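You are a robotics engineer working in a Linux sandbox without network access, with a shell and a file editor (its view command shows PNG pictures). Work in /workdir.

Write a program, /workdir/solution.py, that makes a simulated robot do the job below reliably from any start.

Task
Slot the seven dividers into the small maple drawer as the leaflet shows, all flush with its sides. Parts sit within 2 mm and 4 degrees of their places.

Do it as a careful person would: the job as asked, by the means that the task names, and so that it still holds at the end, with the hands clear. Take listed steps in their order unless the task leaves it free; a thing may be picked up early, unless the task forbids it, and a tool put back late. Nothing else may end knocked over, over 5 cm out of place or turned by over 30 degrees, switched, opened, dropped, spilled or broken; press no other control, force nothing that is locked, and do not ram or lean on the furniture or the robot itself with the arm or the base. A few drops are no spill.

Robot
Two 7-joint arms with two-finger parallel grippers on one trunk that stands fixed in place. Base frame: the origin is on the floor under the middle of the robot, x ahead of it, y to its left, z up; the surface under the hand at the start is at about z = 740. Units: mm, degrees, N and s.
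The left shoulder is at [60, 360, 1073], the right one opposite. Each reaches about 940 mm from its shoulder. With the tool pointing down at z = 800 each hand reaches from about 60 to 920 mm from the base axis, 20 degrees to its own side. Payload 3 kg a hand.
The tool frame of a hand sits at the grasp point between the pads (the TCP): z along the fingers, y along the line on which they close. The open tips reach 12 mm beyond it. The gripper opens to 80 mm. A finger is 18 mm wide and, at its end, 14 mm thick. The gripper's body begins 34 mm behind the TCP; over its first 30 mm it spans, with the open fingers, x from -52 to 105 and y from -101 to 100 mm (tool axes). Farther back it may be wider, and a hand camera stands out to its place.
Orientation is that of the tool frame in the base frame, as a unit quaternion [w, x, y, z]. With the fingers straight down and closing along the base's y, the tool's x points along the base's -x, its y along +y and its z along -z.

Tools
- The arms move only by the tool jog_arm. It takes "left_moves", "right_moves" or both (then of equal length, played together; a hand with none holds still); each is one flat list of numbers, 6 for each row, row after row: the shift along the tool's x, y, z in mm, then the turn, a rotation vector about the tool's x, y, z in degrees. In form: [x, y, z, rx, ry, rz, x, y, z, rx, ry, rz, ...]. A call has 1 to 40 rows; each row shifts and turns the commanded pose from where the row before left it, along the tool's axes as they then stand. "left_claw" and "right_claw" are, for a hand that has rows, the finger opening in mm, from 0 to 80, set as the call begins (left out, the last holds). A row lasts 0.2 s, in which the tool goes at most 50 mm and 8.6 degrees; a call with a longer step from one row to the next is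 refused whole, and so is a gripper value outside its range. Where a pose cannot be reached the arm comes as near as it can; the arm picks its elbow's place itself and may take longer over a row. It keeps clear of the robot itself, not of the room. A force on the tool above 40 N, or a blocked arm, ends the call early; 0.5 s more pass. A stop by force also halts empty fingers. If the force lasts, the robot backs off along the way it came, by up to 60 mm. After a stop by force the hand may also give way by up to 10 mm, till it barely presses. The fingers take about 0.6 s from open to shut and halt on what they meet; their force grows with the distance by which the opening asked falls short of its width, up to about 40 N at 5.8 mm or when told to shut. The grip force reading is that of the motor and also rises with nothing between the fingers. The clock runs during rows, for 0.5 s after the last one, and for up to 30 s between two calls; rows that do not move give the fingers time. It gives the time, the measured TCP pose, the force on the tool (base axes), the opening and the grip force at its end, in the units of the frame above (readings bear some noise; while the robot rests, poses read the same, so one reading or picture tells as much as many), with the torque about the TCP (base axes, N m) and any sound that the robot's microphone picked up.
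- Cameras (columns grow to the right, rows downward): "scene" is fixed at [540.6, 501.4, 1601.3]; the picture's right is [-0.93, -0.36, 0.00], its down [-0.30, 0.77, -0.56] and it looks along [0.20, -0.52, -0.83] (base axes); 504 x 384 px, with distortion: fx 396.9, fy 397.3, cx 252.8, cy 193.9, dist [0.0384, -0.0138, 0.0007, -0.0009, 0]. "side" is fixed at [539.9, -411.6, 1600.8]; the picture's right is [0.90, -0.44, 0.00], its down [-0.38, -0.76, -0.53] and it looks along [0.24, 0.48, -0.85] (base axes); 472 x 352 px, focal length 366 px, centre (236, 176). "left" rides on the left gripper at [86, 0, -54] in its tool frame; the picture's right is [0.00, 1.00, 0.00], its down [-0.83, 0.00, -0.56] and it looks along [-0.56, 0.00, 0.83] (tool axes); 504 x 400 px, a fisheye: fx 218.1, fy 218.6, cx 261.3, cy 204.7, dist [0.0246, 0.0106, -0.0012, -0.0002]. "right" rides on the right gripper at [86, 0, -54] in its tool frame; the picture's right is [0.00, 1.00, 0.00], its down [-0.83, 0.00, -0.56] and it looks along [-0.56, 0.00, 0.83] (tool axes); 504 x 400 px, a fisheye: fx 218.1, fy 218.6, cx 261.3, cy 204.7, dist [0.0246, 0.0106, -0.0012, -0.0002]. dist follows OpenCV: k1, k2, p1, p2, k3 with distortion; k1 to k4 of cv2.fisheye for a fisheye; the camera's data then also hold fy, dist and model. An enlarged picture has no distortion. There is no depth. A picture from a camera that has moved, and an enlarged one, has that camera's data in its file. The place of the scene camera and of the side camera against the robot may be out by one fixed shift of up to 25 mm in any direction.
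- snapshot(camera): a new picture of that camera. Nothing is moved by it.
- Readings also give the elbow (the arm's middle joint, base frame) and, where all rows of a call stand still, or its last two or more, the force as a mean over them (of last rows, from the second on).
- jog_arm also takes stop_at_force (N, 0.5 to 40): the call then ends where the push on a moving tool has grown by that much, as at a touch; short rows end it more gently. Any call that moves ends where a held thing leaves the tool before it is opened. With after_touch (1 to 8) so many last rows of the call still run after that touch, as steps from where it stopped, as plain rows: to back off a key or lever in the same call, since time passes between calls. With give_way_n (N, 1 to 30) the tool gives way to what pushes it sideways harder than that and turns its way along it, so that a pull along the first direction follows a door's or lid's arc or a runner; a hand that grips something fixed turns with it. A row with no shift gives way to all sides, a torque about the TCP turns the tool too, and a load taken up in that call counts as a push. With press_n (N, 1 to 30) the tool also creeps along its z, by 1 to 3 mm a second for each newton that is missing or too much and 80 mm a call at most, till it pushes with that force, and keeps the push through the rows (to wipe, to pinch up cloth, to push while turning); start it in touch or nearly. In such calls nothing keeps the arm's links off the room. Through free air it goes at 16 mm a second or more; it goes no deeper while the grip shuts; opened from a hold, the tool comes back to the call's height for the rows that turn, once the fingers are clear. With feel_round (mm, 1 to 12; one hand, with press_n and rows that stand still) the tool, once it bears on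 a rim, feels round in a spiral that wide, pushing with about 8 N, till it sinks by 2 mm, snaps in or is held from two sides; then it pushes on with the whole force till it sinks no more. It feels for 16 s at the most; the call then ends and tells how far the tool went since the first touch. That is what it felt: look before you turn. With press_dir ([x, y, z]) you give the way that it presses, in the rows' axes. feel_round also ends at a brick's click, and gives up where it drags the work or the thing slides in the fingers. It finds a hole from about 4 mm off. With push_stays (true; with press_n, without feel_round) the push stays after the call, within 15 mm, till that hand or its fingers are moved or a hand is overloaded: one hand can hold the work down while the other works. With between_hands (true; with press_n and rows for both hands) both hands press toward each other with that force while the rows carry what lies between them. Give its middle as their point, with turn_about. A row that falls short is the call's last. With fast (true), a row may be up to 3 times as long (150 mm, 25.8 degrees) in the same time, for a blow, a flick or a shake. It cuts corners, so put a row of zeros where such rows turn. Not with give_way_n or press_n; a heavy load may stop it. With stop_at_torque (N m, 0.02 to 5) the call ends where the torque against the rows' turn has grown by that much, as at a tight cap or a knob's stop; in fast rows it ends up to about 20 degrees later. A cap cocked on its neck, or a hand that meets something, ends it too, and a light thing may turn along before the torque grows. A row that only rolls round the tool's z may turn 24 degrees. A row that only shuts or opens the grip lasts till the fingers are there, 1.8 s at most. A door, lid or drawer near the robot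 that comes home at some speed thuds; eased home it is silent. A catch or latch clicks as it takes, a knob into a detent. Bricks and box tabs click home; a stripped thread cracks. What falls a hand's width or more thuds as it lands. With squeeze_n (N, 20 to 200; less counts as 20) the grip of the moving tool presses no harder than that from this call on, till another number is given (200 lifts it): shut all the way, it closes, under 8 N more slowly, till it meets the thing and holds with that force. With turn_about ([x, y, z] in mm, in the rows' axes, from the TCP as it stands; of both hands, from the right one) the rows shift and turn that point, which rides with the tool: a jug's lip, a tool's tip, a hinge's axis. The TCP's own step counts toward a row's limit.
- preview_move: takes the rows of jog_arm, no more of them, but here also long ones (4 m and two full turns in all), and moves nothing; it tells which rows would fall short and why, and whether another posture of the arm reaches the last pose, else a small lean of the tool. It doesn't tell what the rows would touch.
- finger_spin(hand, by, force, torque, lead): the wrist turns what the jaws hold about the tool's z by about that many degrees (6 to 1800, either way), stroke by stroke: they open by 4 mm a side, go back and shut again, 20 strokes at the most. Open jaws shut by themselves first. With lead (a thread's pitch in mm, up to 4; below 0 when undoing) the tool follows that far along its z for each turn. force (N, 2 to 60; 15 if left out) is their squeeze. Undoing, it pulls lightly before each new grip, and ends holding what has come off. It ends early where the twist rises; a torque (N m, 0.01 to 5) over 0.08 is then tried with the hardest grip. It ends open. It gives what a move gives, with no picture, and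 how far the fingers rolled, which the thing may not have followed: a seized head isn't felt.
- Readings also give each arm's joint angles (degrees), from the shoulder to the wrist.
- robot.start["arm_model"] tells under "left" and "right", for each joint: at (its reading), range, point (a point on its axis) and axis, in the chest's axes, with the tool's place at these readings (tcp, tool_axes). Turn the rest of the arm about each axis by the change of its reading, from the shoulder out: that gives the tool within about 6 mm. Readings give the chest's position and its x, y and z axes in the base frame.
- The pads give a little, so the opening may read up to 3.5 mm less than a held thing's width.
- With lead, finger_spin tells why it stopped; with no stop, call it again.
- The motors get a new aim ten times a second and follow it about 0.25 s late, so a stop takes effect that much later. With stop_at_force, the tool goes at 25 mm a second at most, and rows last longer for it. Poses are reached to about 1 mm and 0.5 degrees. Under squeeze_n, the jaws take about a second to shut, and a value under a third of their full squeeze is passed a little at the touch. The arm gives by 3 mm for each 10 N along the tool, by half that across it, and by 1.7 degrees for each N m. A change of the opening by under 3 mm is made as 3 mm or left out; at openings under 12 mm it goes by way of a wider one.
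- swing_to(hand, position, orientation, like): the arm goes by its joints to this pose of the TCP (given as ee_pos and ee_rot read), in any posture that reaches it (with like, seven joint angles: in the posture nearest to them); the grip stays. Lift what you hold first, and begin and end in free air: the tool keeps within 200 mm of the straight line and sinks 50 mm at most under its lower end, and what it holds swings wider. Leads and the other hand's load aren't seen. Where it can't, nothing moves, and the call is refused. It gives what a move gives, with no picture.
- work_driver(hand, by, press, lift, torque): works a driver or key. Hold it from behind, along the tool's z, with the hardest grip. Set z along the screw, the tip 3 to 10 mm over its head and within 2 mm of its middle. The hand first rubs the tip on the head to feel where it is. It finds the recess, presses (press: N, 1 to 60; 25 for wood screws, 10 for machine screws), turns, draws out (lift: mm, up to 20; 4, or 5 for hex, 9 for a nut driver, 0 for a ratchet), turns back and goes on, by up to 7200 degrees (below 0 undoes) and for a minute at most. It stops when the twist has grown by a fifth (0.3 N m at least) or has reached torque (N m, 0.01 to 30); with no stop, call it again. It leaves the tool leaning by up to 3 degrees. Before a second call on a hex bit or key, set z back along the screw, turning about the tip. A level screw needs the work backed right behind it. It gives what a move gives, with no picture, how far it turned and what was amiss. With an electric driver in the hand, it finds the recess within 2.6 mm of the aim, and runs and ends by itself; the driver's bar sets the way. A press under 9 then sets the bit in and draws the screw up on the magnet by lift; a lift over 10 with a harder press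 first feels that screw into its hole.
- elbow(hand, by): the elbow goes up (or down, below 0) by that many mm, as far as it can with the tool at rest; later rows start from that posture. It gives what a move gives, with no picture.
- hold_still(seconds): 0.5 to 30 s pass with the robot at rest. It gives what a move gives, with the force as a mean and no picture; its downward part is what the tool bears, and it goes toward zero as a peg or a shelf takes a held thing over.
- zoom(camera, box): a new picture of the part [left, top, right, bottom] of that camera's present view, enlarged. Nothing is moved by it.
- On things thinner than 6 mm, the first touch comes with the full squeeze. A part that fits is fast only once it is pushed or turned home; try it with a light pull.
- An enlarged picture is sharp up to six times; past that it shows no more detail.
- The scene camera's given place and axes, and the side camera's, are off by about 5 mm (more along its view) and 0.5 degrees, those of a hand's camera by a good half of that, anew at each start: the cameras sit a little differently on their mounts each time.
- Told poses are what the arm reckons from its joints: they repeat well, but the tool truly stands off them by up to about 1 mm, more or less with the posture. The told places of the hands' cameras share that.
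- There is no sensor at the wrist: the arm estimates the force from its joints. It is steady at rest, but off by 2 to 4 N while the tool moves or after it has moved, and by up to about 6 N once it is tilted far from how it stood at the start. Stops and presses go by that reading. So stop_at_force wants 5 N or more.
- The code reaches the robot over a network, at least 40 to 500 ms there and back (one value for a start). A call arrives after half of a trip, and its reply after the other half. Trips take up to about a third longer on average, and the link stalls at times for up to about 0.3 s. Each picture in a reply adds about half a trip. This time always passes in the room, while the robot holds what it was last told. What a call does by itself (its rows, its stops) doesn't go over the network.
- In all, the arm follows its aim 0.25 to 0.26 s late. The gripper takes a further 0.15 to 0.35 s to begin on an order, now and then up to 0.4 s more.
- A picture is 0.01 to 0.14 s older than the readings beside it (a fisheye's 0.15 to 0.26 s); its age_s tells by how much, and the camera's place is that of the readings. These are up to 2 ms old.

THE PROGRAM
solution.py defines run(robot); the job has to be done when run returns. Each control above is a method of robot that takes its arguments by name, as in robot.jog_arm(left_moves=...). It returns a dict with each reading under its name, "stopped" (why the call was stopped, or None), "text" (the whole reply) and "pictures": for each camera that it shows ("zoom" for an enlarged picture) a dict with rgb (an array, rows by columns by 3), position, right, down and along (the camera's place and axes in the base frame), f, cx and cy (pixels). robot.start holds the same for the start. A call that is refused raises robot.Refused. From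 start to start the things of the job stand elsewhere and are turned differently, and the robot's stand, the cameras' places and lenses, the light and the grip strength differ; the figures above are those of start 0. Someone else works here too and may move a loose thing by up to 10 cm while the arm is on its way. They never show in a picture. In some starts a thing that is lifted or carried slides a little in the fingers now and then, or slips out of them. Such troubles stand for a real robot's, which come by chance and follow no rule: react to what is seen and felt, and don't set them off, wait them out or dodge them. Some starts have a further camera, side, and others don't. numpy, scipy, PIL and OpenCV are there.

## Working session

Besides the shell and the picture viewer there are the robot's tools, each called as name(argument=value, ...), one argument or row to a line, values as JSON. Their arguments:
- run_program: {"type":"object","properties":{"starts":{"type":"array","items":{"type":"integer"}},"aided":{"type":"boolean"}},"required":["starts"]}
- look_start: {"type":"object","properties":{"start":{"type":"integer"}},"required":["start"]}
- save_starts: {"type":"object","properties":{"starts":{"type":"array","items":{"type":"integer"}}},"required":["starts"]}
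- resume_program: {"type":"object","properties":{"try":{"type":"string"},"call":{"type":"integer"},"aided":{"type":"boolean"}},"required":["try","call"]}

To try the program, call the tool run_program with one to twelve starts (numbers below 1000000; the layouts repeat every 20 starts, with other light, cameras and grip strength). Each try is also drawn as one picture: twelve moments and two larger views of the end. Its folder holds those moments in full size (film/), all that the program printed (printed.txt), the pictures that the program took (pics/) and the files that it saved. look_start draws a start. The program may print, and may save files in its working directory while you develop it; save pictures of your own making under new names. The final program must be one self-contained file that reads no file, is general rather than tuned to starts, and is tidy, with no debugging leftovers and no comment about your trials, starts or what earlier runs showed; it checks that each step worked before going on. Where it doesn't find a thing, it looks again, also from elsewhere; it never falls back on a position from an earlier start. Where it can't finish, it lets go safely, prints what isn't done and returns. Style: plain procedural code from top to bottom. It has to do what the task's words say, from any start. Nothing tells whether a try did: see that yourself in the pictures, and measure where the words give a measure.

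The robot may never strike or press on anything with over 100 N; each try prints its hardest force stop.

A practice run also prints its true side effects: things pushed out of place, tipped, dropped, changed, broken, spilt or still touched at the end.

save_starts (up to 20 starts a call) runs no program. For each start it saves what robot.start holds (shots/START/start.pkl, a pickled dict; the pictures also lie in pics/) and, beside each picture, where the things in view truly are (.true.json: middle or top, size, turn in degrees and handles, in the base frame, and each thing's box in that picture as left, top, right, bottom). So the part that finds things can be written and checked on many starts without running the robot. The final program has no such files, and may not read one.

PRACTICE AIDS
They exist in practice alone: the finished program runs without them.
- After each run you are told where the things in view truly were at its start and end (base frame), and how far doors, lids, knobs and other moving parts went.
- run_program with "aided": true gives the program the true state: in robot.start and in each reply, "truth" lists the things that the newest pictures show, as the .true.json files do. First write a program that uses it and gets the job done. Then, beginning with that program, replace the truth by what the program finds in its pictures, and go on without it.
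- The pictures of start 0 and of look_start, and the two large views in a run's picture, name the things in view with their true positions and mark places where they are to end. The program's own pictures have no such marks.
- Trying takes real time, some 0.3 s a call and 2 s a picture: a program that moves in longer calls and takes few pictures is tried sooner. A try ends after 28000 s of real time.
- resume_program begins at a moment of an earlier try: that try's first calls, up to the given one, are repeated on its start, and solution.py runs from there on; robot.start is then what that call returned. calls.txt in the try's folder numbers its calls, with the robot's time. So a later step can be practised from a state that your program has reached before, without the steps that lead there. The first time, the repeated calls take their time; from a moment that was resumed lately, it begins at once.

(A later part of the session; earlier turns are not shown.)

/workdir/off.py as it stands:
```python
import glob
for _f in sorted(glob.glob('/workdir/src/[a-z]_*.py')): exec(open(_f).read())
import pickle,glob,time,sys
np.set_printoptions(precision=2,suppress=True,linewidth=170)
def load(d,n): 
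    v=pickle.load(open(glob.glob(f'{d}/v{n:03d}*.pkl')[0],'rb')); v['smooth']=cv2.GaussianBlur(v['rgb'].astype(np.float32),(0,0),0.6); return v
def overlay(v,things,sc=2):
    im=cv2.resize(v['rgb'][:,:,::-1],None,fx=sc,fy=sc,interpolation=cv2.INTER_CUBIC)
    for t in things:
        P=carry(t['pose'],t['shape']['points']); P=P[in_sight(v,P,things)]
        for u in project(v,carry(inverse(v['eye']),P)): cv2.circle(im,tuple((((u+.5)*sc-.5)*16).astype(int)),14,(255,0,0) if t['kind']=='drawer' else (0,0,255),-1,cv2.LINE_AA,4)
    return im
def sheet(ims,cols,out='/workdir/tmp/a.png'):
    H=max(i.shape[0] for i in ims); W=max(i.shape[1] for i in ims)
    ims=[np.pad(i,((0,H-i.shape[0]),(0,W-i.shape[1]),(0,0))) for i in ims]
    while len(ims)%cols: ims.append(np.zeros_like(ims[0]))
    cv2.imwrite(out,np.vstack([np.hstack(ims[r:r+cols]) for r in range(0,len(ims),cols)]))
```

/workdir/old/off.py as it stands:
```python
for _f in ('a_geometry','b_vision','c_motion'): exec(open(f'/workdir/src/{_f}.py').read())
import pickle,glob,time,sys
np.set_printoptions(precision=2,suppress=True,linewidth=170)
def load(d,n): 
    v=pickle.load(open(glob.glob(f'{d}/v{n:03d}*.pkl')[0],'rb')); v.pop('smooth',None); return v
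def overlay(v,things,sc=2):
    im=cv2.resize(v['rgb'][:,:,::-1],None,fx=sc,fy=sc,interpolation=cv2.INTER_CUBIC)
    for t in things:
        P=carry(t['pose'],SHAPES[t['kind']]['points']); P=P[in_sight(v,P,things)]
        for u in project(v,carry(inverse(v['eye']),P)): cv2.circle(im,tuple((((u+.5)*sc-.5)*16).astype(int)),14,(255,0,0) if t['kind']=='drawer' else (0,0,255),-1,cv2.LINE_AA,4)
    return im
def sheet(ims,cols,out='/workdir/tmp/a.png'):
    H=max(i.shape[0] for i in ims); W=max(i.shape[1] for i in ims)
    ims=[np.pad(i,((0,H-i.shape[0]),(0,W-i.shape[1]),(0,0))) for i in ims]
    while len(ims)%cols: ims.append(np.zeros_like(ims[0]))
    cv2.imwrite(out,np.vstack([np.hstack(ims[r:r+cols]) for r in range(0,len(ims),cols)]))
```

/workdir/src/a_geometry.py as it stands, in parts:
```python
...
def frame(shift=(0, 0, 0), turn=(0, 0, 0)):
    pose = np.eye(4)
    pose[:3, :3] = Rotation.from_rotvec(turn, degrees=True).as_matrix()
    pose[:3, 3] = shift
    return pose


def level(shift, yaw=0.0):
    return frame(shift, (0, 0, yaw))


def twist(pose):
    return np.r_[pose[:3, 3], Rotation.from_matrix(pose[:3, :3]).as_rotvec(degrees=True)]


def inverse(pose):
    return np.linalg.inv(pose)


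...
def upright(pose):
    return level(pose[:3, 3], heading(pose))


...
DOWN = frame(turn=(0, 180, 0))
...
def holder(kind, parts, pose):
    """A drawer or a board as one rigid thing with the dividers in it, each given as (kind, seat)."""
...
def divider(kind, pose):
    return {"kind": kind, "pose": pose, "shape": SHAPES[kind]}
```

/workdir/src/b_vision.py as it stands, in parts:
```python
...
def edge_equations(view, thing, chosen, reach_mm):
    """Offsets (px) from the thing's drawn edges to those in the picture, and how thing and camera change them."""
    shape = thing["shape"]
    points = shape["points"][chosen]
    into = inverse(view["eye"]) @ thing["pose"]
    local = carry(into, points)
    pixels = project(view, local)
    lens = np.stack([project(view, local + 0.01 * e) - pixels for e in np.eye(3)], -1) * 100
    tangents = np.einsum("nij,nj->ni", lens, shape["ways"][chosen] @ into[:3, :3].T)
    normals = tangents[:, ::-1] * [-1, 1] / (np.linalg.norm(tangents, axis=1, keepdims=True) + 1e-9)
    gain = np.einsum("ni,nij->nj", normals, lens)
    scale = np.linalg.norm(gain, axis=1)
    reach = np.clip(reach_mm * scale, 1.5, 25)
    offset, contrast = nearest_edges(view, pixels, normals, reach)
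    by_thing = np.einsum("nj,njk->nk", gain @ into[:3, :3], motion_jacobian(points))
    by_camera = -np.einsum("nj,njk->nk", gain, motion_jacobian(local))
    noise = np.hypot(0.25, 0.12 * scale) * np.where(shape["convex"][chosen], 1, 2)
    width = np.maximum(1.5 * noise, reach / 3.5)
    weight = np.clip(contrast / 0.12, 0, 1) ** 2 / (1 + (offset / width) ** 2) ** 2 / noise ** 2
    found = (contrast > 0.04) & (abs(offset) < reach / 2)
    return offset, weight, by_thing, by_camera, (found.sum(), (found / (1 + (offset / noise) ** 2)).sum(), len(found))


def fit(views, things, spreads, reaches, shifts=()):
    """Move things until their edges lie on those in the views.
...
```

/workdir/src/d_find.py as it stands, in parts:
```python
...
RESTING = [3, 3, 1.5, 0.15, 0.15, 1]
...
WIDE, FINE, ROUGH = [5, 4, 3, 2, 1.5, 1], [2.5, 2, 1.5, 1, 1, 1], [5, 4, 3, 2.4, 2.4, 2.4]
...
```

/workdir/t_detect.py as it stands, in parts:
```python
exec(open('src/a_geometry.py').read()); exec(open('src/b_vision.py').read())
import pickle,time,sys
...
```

View /workdir/tmp/a.png

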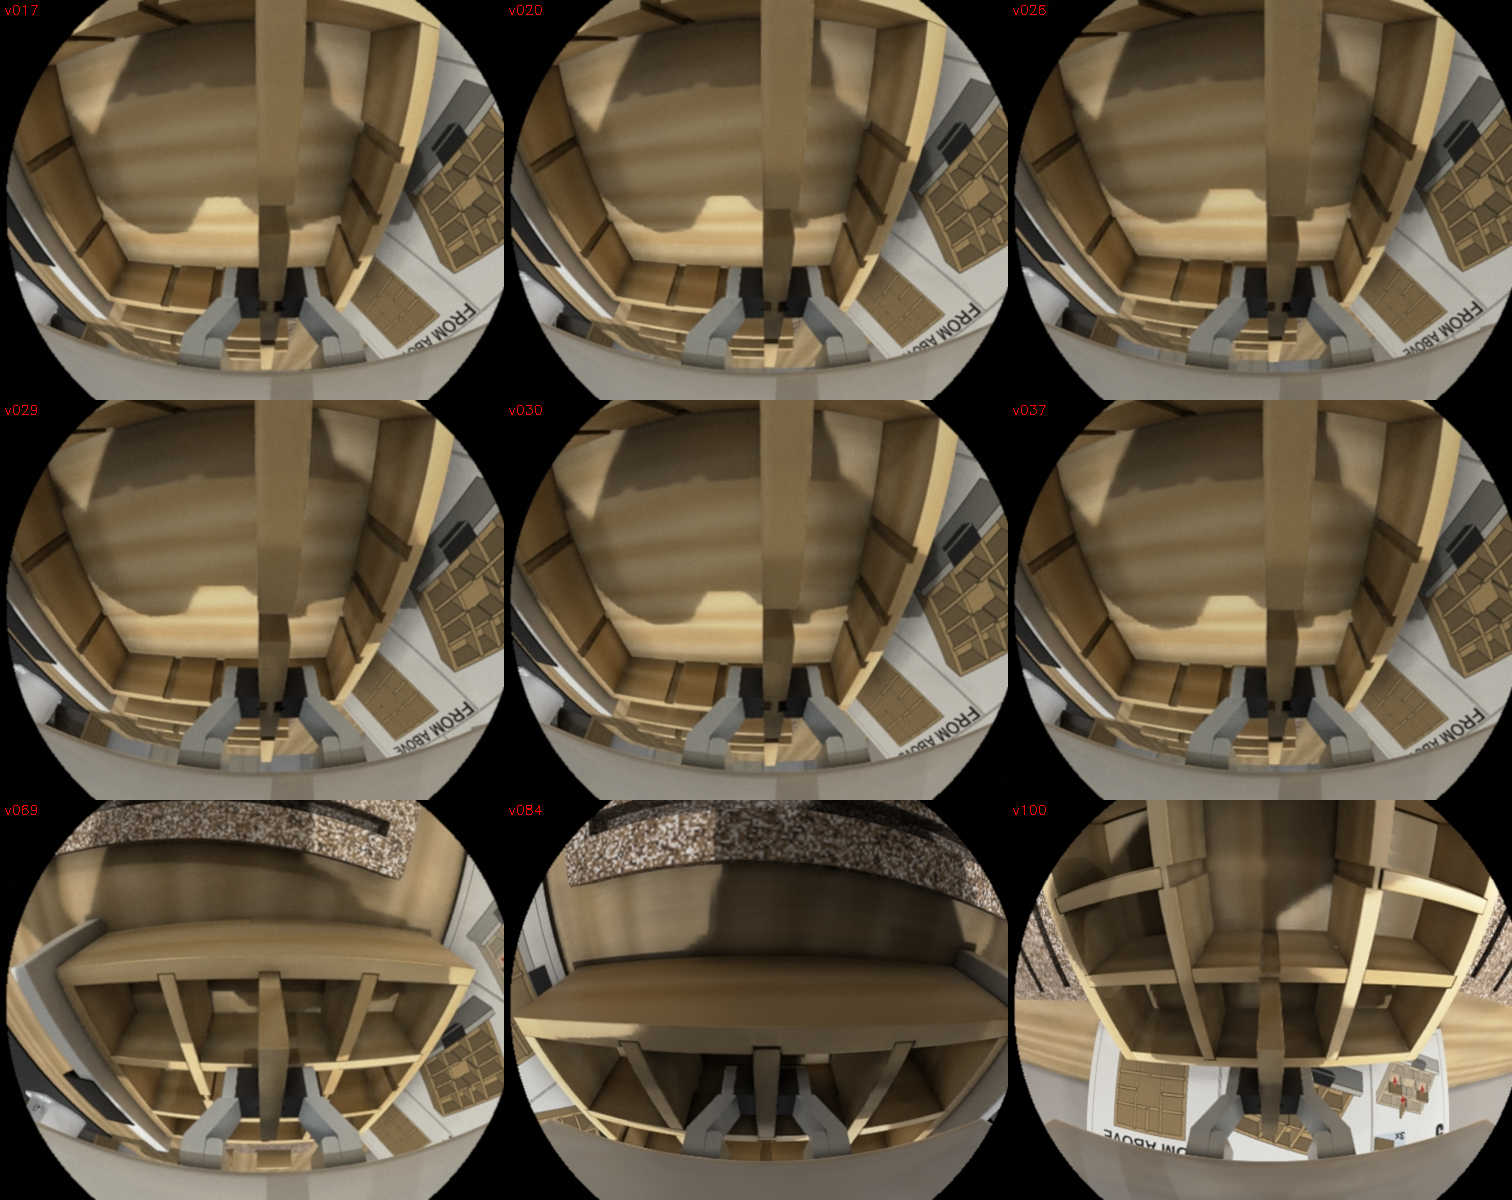

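```bash
cd /workdir && cat > t_short.py <<'E'
from off import *
d='runs/010_start19'
ims=[]
for n,g in ((67,(.34,.28,6.33,.2)),(68,(.74,.19,6.29,3.06)),(69,(-.55,.24,8.07,-2.11)),(72,(-.08,.2,6.55,.69)),(86,(.58,.61,6.38,-1.48)),(87,(1.01,.51,6.32,2.06)),(88,(.21,.53,6.4,-3.17)),(84,(-1.3,.51,7.37,-2.64))):
    v=load(d,n); p=divider('short',v['tool']@DOWN@frame(g[:3],(0,g[3],0)))
    a=overlay(v,[p],4)[560:1400,880:1280]; b=overlay(v,[],4)[560:1400,880:1280]
    ims.append(np.hstack([a[:,60:340],b[:,60:340]])); cv2.putText(ims[-1],str(n),(5,20),0,.7,(0,0,255),2)
sheet(ims,4)
E
python t_short.py; ls -l --time-style=full-iso runs/010_start19/pics | awk '{print $7,$9}' | sed -n '2p;$p'; ls runs/010_start19/pics | wc -l; cat runs/010_start19/pics/293_right.json | head -c 600
```

```text
00:00:00.000000000 000_left.json
00:00:00.000000000 293_right.png
216
{"position": [631.6, -7.1, 919.7], "right": [-0.0255, 0.9997, -0.0], "down": [0.8403, 0.0214, 0.5417], "along": [0.5416, 0.0138, -0.8406], "f": 218.1, "cx": 261.3, "cy": 204.7, "fy": 218.6, "dist": [0.0246, 0.0106, -0.0012, -0.0002], "model": "fisheye", "age_s": 0.219}
```

View /workdir/tmp/a.png

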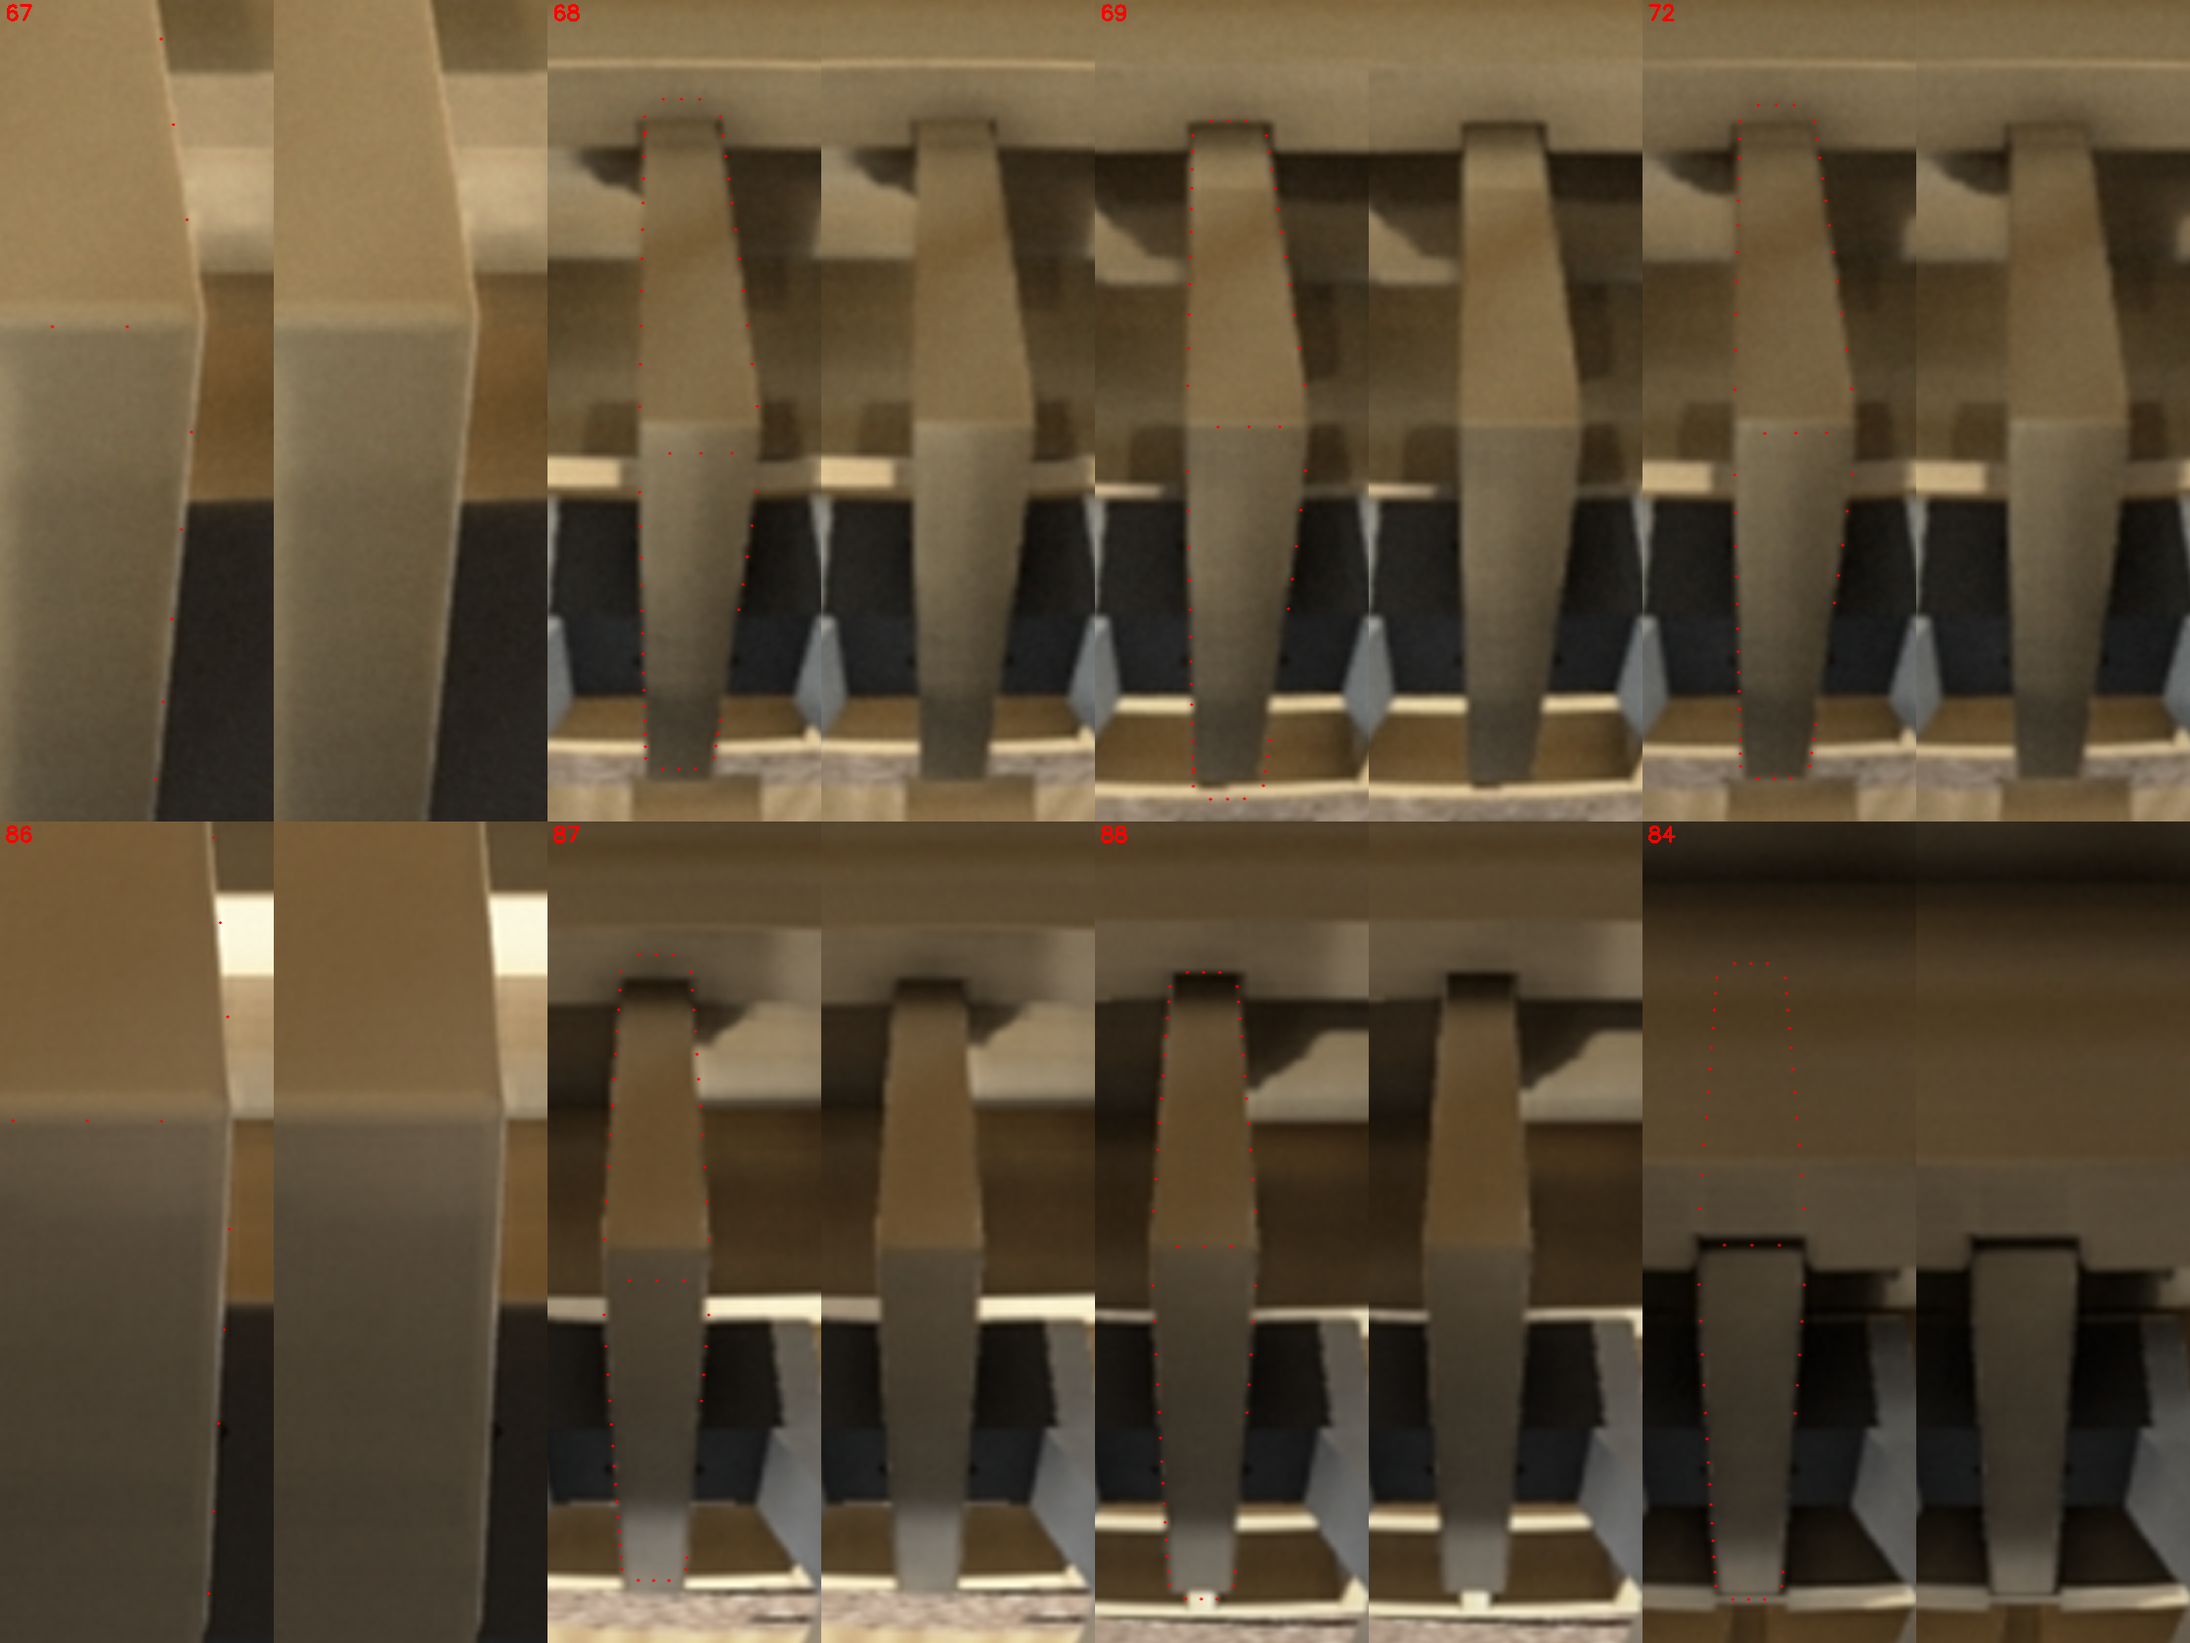

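```bash
cd /workdir && python - <<'E'
import re
p='src/b_vision.py'; s=open(p).read()
s=s.replace('''    weight = np.clip(contrast / 0.12, 0, 1) ** 2 / (1 + (offset / width) ** 2) ** 2 / noise ** 2
    found = (contrast > 0.04) & (abs(offset) < reach / 2)
    return offset, weight, by_thing, by_camera, (found.sum(), (found / (1 + (offset / noise) ** 2)).sum(), len(found))
''','''    worth = shape["worth"][chosen] if "worth" in shape else np.ones(len(chosen))
    weight = np.clip(worth * contrast / 0.12, 0, np.sqrt(worth)) ** 2 / (1 + (offset / width) ** 2) ** 2 / noise ** 2
    found = (np.sqrt(worth) * contrast > 0.04) & (abs(offset) < reach / 2)
    exact = worth * found / (1 + (offset / noise) ** 2)
    return offset, weight, by_thing, by_camera, (found.sum(), exact.sum(), len(found))
''')
open(p,'w').write(s)
E
cat > t_hand.py <<'E'
from off import *
import re
d='runs/010_start19'
def find(views, part, others, slides, verbose=True):
    hand_pose, tries = views[0]["tool"] @ DOWN, []
    shape=dict(part['shape'],worth=np.where(part['shape']['ways'][:,1]==1,5.,1.))
    for slide, pitch in itertools.product(slides, (0, -1.5,1.5,-3,3,-5, 5, -7, 7)):
        trial = dict(kind=part["kind"],shape=shape,pose= hand_pose @ frame((0, 0, slide), (0, pitch, 0)) @ part["grip"])
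        fit(views, [trial]+others, [[1.5, 0.3, 1.2, 0.02, 2, 0.2] if slide else [0.15, 0.3, 0.08, 0.02, 2, 0.2]], FINE)
        tries.append(trial)
    tries.sort(key=lambda t:-t['score']); out=[]
    for t in tries:
        g=twist(inverse(hand_pose)@t['pose'])[[0,2,4]]
        if all(abs(g-o[0]).max()>.5 for o in out): out.append((g,t['score'],t['match']))
    print('   ',' | '.join(f"{g} s{s:.2f} m{m:.2f}" for g,s,m in out[:4]))
    return inverse(hand_pose)@tries[0]['pose']
parts=[];seq=[('cross up',(51,0,90),(-.37,5.33,.22),[16,17,19,20,22,23,25,26,28,29,30,32,33,35,36,37,38]),('long',(0,45,0),(.42,6.06,.12),[43,44,45,46]),('long',(0,-45,0),(-.34,6.21,0),[51,52,53,54]),('cross down',(-51,0,90),(-.33,5.73,0),[59,60,61,62]),('short',(0,82.25,90),(-.24,6.32,-.31),[67,68,69,71,72,73,74]),('short',(0,-82.25,90),(.27,6.36,.08),[79,80,81,82,83,84,86,87,88,90,91,92,93,94]),('short',(88.25,0,0),(-.48,5.67,0),[99,100,101,102,103])]
pose=level((625,-9.5,803.5),1.4)
for kind,seat,g,ns in seq:
    print(kind); part=divider(kind,np.eye(4)); part['grip']=frame((g[0],0,g[1]),(0,g[2],0))
    for n in ns:
        v=load(d,n); V=[v]
        if v.get('model')!='fisheye': V=[load(d,n-1),v]
        part['pose']=V[0]['tool']@DOWN@part['grip']; dr=holder('drawer',parts,pose); fit(V[:1],[dr,part],[RESTING],WIDE); pose=upright(dr['pose'])
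        print(n,len(V),end=''); 
        if len(V)>1: find(V,part,[dr],(0,-2.5,-5,2.5)); print('    ',end='')
        part['grip']=find(V,part,[dr],(0,))
    parts=parts+[(kind,seat)]
E
time python t_hand.py
```

```text
cross up
16 2    [-0.38  5.42 -0.32] s1.00 m0.89 | [-0.2   3.52  1.75] s0.84 m0.80 | [-0.19  5.27  3.71] s0.76 m0.74 | [1.45 5.31 0.51] s0.75 m0.79
        [-0.38  5.42 -0.32] s1.00 m0.89 | [-0.19  5.27  3.71] s0.76 m0.74 | [-1.06  5.22 -6.15] s0.50 m0.60 | [0.31 5.33 5.94] s0.41 m0.60
17 1    [-0.29  5.41  0.45] s1.02 m0.88 | [0.05 5.39 4.58] s0.65 m0.61 | [-1.09  5.3  -4.82] s0.54 m0.56
19 2    [-0.32  5.48  0.6 ] s1.08 m0.90 | [1.42 5.32 1.2 ] s0.83 m0.82 | [-0.68  4.14  2.84] s0.81 m0.79 | [-3.47  1.3  -7.3 ] s0.75 m0.55
        [-0.32  5.48  0.6 ] s1.08 m0.90 | [-0.02  5.38  1.82] s0.72 m0.74 | [0.05 5.31 4.48] s0.67 m0.70 | [-1.    5.31 -4.63] s0.53 m0.63
20 1    [-0.22  5.53  1.93] s1.15 m0.87 | [0.28 5.44 5.6 ] s0.61 m0.65 | [-0.97  5.41 -3.02] s0.59 m0.56
22 2    [-0.14  5.55  1.81] s0.96 m0.86 | [2.14 6.05 3.67] s0.82 m0.75 | [-0.35  4.09  3.82] s0.74 m0.77 | [ 0.38  6.7  -0.33] s0.72 m0.76
        [-0.14  5.55  1.81] s0.96 m0.86 | [-0.02  5.45  5.48] s0.66 m0.72 | [-0.91  5.45 -2.82] s0.53 m0.64 | [0.46 5.51 7.59] s0.46 m0.60
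23 1    [-0.15  5.54  2.87] s1.17 m0.93 | [0.28 5.5  6.6 ] s0.63 m0.62 | [-0.43  5.53 -1.5 ] s0.56 m0.54
25 2    [-0.09  5.59  2.75] s1.08 m0.91 | [0.64 5.07 2.33] s0.97 m0.89 | [-0.22  4.17  4.7 ] s0.78 m0.77 | [1.22 6.1  0.2 ] s0.77 m0.72
        [-0.09  5.59  2.75] s1.08 m0.91 | [0.05 5.46 6.23] s0.64 m0.69 | [-0.88  5.45 -1.86] s0.54 m0.61 | [0.5  5.5  8.72] s0.42 m0.58
26 1    [0.18 5.57 4.28] s1.13 m0.89 | [0.5  5.51 7.65] s0.68 m0.64 | [-0.6   5.55 -0.14] s0.56 m0.56 | [-0.82  5.51 -1.16] s0.40 m0.52
28 2    [0.3  5.49 4.14] s1.01 m0.93 | [0.41 3.9  5.71] s0.88 m0.83 | [5.37 5.09 6.09] s0.77 m0.78 | [-1.42  1.06 -3.28] s0.73 m0.54
        [0.3  5.49 4.14] s1.01 m0.93 | [0.23 5.75 0.7 ] s0.66 m0.72 | [0.52 5.44 7.46] s0.63 m0.69 | [-0.46  5.57  0.05] s0.56 m0.62
29 1    [-0.02  5.44  4.02] s1.04 m0.92 | [-0.08  5.55  0.52] s0.62 m0.62 | [0.75 5.43 7.75] s0.57 m0.56 | [ 0.95  5.4  12.35] s0.43 m0.40
30 1    [-0.36  5.43  2.25] s1.11 m0.88 | [-0.71  5.39 -2.23] s0.68 m0.60 | [0.18 5.39 6.09] s0.63 m0.62 | [ 0.64  5.39 11.38] s0.55 m0.45
32 2    [-0.41  5.49  2.16] s0.98 m0.89 | [0.07 5.39 1.57] s0.89 m0.84 | [1.62 5.28 2.93] s0.76 m0.81 | [-0.71  4.17  4.22] s0.70 m0.77
        [-0.41  5.49  2.16] s0.98 m0.89 | [-0.21  5.34  5.73] s0.63 m0.70 | [-1.04  5.32 -2.43] s0.55 m0.63 | [0.22 5.39 7.63] s0.48 m0.62
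33 1    [-0.36  5.58  3.76] s1.07 m0.87 | [0.14 5.43 7.28] s0.72 m0.65 | [-0.67  5.48 -0.74] s0.55 m0.53 | [-1.08  5.4  -4.42] s0.47 m0.49
35 2    [-0.29  5.66  3.66] s1.16 m0.91 | [0.73 6.43 1.22] s0.85 m0.74 | [0.9  5.34 3.81] s0.84 m0.88 | [-0.72  4.5   5.64] s0.81 m0.77
        [-0.29  5.66  3.66] s1.16 m0.91 | [-0.21  5.49  6.95] s0.68 m0.69 | [-0.76  5.58 -0.78] s0.55 m0.63 | [-0.21  5.76  2.15] s0.52 m0.70
36 1    [-0.65  5.6   3.67] s1.15 m0.88 | [0.43 5.66 9.99] s0.62 m0.54 | [-0.64  5.68 -0.31] s0.61 m0.60 | [0.18 5.65 7.67] s0.59 m0.58
37 1    [-0.67  5.57  3.08] s1.04 m0.90 | [ 0.06  5.66 10.78] s0.81 m0.58 | [-0.43  5.58  6.8 ] s0.65 m0.61 | [-1.36  5.46 -1.71] s0.56 m0.57
38 1    [-0.77  5.52  3.04] s1.28 m0.89 | [-0.22  5.58  6.93] s0.64 m0.56 | [-1.11  5.52 -1.33] s0.61 m0.52 | [ 0.05  5.62 10.64] s0.44 m0.54
long
43 2    [ 0.61  6.39 -0.82] s0.98 m0.93 | [ 0.35  6.17 -0.11] s0.90 m0.91 | [0.93 5.99 1.07] s0.70 m0.83 | [-2.21  2.98  7.17] s0.66 m0.56
        [ 0.58  6.15 -0.46] s0.90 m0.94 | [0.18 6.18 0.14] s0.88 m0.91 | [0.93 5.99 1.07] s0.70 m0.83 | [-0.24  6.14 -1.57] s0.47 m0.78
44 1    [ 0.83  6.1  -1.  ] s0.97 m0.89 | [ 0.38  6.22 -0.4 ] s0.94 m0.90 | [-0.15  6.2  -3.39] s0.43 m0.66 | [1.31 6.02 5.71] s0.36 m0.51
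45 1    [ 0.55  6.17 -1.27] s0.96 m0.90 | [ 0.98  6.03 -1.83] s0.94 m0.89 | [1.29 5.96 0.63] s0.45 m0.70 | [1.56 5.95 5.21] s0.34 m0.57
46 1    [ 0.32  6.24 -1.04] s1.04 m0.99 | [ 0.73  6.12 -1.59] s1.00 m0.98 | [ 1.22  6.02 -0.2 ] s0.73 m0.97
long
51 2    [ 0.09  6.23 -0.49] s1.00 m0.95 | [0.17 6.18 1.04] s0.62 m0.82 | [2.41 4.84 1.54] s0.60 m0.84 | [-2.6   1.27 -9.26] s0.59 m0.50
        [ 0.04  6.25 -0.45] s1.00 m0.95 | [0.17 6.18 1.04] s0.62 m0.82 | [0.55 6.24 4.23] s0.48 m0.71 | [-0.94  6.23 -5.3 ] s0.48 m0.71
52 1    [-0.23  6.28 -0.  ] s0.98 m0.91 | [-0.51  6.23 -2.72] s0.73 m0.82 | [0.53 6.17 2.67] s0.66 m0.75
53 1    [-0.36  6.29 -0.13] s1.00 m0.88 | [0.3  6.24 2.25] s0.65 m0.82 | [-0.67  6.29 -2.13] s0.60 m0.83 | [-0.98  6.22 -5.47] s0.54 m0.69
54 1    [-0.34  6.29 -0.14] s1.24 m0.96 | [-0.89  6.26 -3.88] s0.66 m0.76 | [-1.16  6.19 -6.94] s0.54 m0.57 | [0.14 6.25 1.55] s0.51 m0.77
cross down
59 2    [0.57 5.51 0.29] s0.75 m0.90 | [0.06 5.78 0.45] s0.75 m0.89 | [-0.91  6.41  0.03] s0.74 m0.92 | [-1.74  7.   -0.84] s0.71 m0.91
        [0.17 5.74 0.53] s0.75 m0.89 | [-0.45  5.91  0.2 ] s0.65 m0.89
60 1    [0.   5.75 0.37] s0.86 m0.88 | [0.55 5.65 1.07] s0.77 m0.89
61 1    [-0.05  5.73  0.38] s0.79 m0.86 | [0.4  5.68 0.97] s0.75 m0.88 | [-0.56  5.81  0.18] s0.74 m0.83
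62 1    [-0.34  5.74  0.11] s0.97 m1.00 | [0.31 5.65 0.72] s0.83 m1.00
short
67 2    [ 0.04  6.72 -0.  ] s1.07 m0.93 | [-0.25  6.46 -0.6 ] s0.99 m0.92 | [-1.1   8.22 -0.67] s0.94 m0.88 | [-0.7   7.69 -0.43] s0.94 m0.88
        [ 0.02  6.51 -0.23] s0.98 m0.93 | [-0.36  6.38 -0.78] s0.98 m0.89 | [0.26 6.3  3.95] s0.53 m0.69 | [0.51 6.27 6.06] s0.49 m0.69
68 1    [-0.38  6.41 -0.53] s1.02 m0.90 | [ 0.1   6.48 -0.  ] s0.96 m0.84 | [0.58 6.48 2.88] s0.77 m0.78 | [0.83 6.46 5.73] s0.57 m0.76
69 1    [0.19 6.42 2.75] s0.86 m0.90 | [-0.21  6.42  0.14] s0.85 m0.84 | [-1.2   6.33 -4.25] s0.76 m0.81 | [-0.69  6.41 -1.97] s0.71 m0.83
71 2    [0.06 6.63 0.05] s1.04 m0.93 | [-0.41  6.41 -0.61] s0.99 m0.89 | [0.49 7.02 0.97] s0.89 m0.90 | [1.36 7.96 3.  ] s0.86 m0.83
        [-0.04  6.53 -0.12] s1.03 m0.92 | [0.82 6.37 6.1 ] s0.61 m0.75 | [0.36 6.4  2.69] s0.57 m0.79 | [1.   6.34 8.71] s0.34 m0.55
72 1    [-0.05  6.45  0.49] s0.95 m0.90 | [-0.33  6.55 -1.5 ] s0.87 m0.90 | [0.54 6.5  2.67] s0.61 m0.78 | [-0.54  6.52 -2.91] s0.59 m0.80
73 1    [-0.46  6.41 -0.58] s1.06 m0.88 | [0.28 6.45 0.1 ] s0.73 m0.86 | [0.74 6.4  7.53] s0.70 m0.76 | [0.51 6.42 3.59] s0.65 m0.86
74 1    [-0.55  6.38 -0.24] s1.52 m1.00 | [-0.61  6.41 -2.02] s1.50 m0.97 | [-1.25  6.3  -2.63] s1.15 m1.00 | [0.32 6.41 4.06] s0.59 m0.82
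short
79 2    [1.02 6.31 0.24] s0.95 m0.91 | [2.16 7.75 3.29] s0.86 m0.88 | [-0.56  4.79 -3.26] s0.79 m0.84 | [ 0.13  5.37 -1.84] s0.78 m0.83
        [0.87 6.37 0.22] s0.91 m0.91 | [ 0.3   6.34 -0.44] s0.59 m0.87 | [-0.16  6.33 -1.42] s0.52 m0.81 | [-0.51  6.34 -4.29] s0.42 m0.72
80 1    [0.61 6.44 0.2 ] s1.00 m0.91 | [ 0.04  6.43 -4.42] s0.68 m0.73 | [1.42 6.26 4.53] s0.59 m0.79 | [1.64 6.21 5.7 ] s0.45 m0.74
81 1    [0.29 6.47 0.29] s1.00 m0.87 | [1.16 6.35 5.58] s0.63 m0.77 | [1.41 6.32 6.13] s0.62 m0.79 | [ 0.03  6.47 -2.23] s0.44 m0.78
82 1    [0.25 6.39 0.59] s1.51 m1.00 | [ 0.3   6.49 -2.03] s1.07 m1.00 | [-0.28  6.48 -2.46] s1.02 m0.96 | [0.85 6.43 1.26] s0.82 m0.88
83 1    [-0.06  6.33 -0.58] s1.53 m1.00 | [ 0.03  6.44 -3.26] s1.36 m0.96 | [ 0.54  6.36 -1.61] s1.06 m0.92 | [-0.53  6.37 -3.84] s0.98 m0.92
84 1    [-0.09  6.4  -4.63] s1.43 m0.96 | [-0.08  6.33 -1.9 ] s1.16 m1.00 | [-0.61  6.31 -5.2 ] s1.08 m0.96 | [0.49 6.31 3.45] s0.61 m0.85
86 2    [ 0.38  6.47 -1.97] s1.01 m1.00 | [ 0.24  6.18 -2.52] s0.93 m0.99 | [1.5  7.34 0.3 ] s0.92 m0.95 | [-0.51  7.88 -2.35] s0.81 m0.95
        [ 0.38  6.47 -1.97] s1.01 m1.00 | [-0.06  6.4  -2.51] s0.85 m0.96 | [-0.69  6.36 -7.54] s0.38 m0.75 | [ -0.87   6.35 -10.98] s0.33 m0.68
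87 1    [-0.02  6.38 -2.33] s0.90 m0.76 | [ 0.69  6.45 -1.6 ] s0.69 m0.73 | [1.17 6.37 3.67] s0.66 m0.72 | [ -0.41   6.49 -10.59] s0.54 m0.55
88 1    [-0.3   6.34 -2.05] s0.80 m0.78 | [ 0.07  6.36 -2.7 ] s0.71 m0.76 | [0.53 6.36 2.35] s0.58 m0.76 | [-0.58  6.36 -8.3 ] s0.56 m0.66
90 2    [ 0.4  6.4 -1.8] s0.97 m0.95 | [ 0.18  6.14 -2.33] s0.92 m0.93 | [1.26 7.26 0.18] s0.88 m0.92 | [-0.79  5.35 -4.29] s0.87 m0.92
        [ 0.32  6.41 -1.78] s0.92 m0.94 | [-0.06  6.34 -2.31] s0.90 m0.94 | [-0.51  6.35 -3.01] s0.67 m0.90 | [-1.06  6.26 -6.32] s0.60 m0.87
91 1    [-0.29  6.3  -2.51] s0.80 m0.79 | [ 0.66  6.4  -1.41] s0.68 m0.75 | [ -0.49   6.41 -10.78] s0.61 m0.51 | [0.84 6.35 2.82] s0.59 m0.77
92 1    [-0.68  6.26 -1.76] s1.03 m0.90 | [-0.25  6.28 -2.47] s0.81 m0.88 | [0.46 6.28 2.87] s0.60 m0.77 | [ -1.05   6.22 -10.53] s0.45 m0.57
93 1    [-0.82  6.25 -3.47] s1.48 m1.00 | [-1.46  6.12 -4.16] s1.05 m1.00 | [-0.5   6.28 -1.72] s1.00 m0.89 | [0.08 6.29 3.43] s0.62 m0.84
94 1    [-0.35  6.28 -3.14] s1.57 m1.00 | [-0.82  6.21 -2.15] s1.55 m1.00 | [-0.7   6.31 -5.21] s1.30 m0.96 | [-1.15  6.21 -5.77] s1.06 m0.96
short
99 2    [-0.25  5.79 -0.21] s1.11 m0.95 | [-0.83  6.55 -0.54] s0.97 m0.91 | [-3.05  3.59 -5.71] s0.88 m0.86 | [-1.38  4.74 -2.66] s0.86 m0.92
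        [-0.2   5.74 -0.22] s1.10 m0.95 | [0.05 5.67 4.22] s0.46 m0.81 | [-0.96  5.61 -5.12] s0.41 m0.77 | [-1.18  5.58 -5.64] s0.40 m0.75
100 1    [-0.49  5.73 -0.13] s0.84 m0.87 | [-0.09  5.74 -0.73] s0.78 m0.83 | [0.29 5.72 5.36] s0.61 m0.80 | [-0.89  5.66 -6.47] s0.60 m0.67
101 1    [-0.7   5.7  -1.58] s0.99 m0.89 | [-0.    5.75  2.89] s0.83 m0.78 | [-0.42  5.73 -2.08] s0.80 m0.87 | [-1.    5.68 -4.02] s0.54 m0.80
102 1    [-1.16  5.59 -3.71] s1.45 m0.96 | [-0.57  5.71 -1.23] s1.28 m1.00 | [-1.39  5.57 -8.09] s1.04 m0.88 | [-0.01  5.74  5.01] s0.69 m0.71
103 1    [-0.87  5.64 -0.74] s1.28 m1.00 | [-1.01  5.63 -3.45] s1.12 m1.00 | [-1.29  5.57 -7.96] s0.95 m0.92 | [-1.84  5.4  -8.65] s0.90 m0.83
real	0m30.768s
user	0m30.611s
sys	0m0.373s
```

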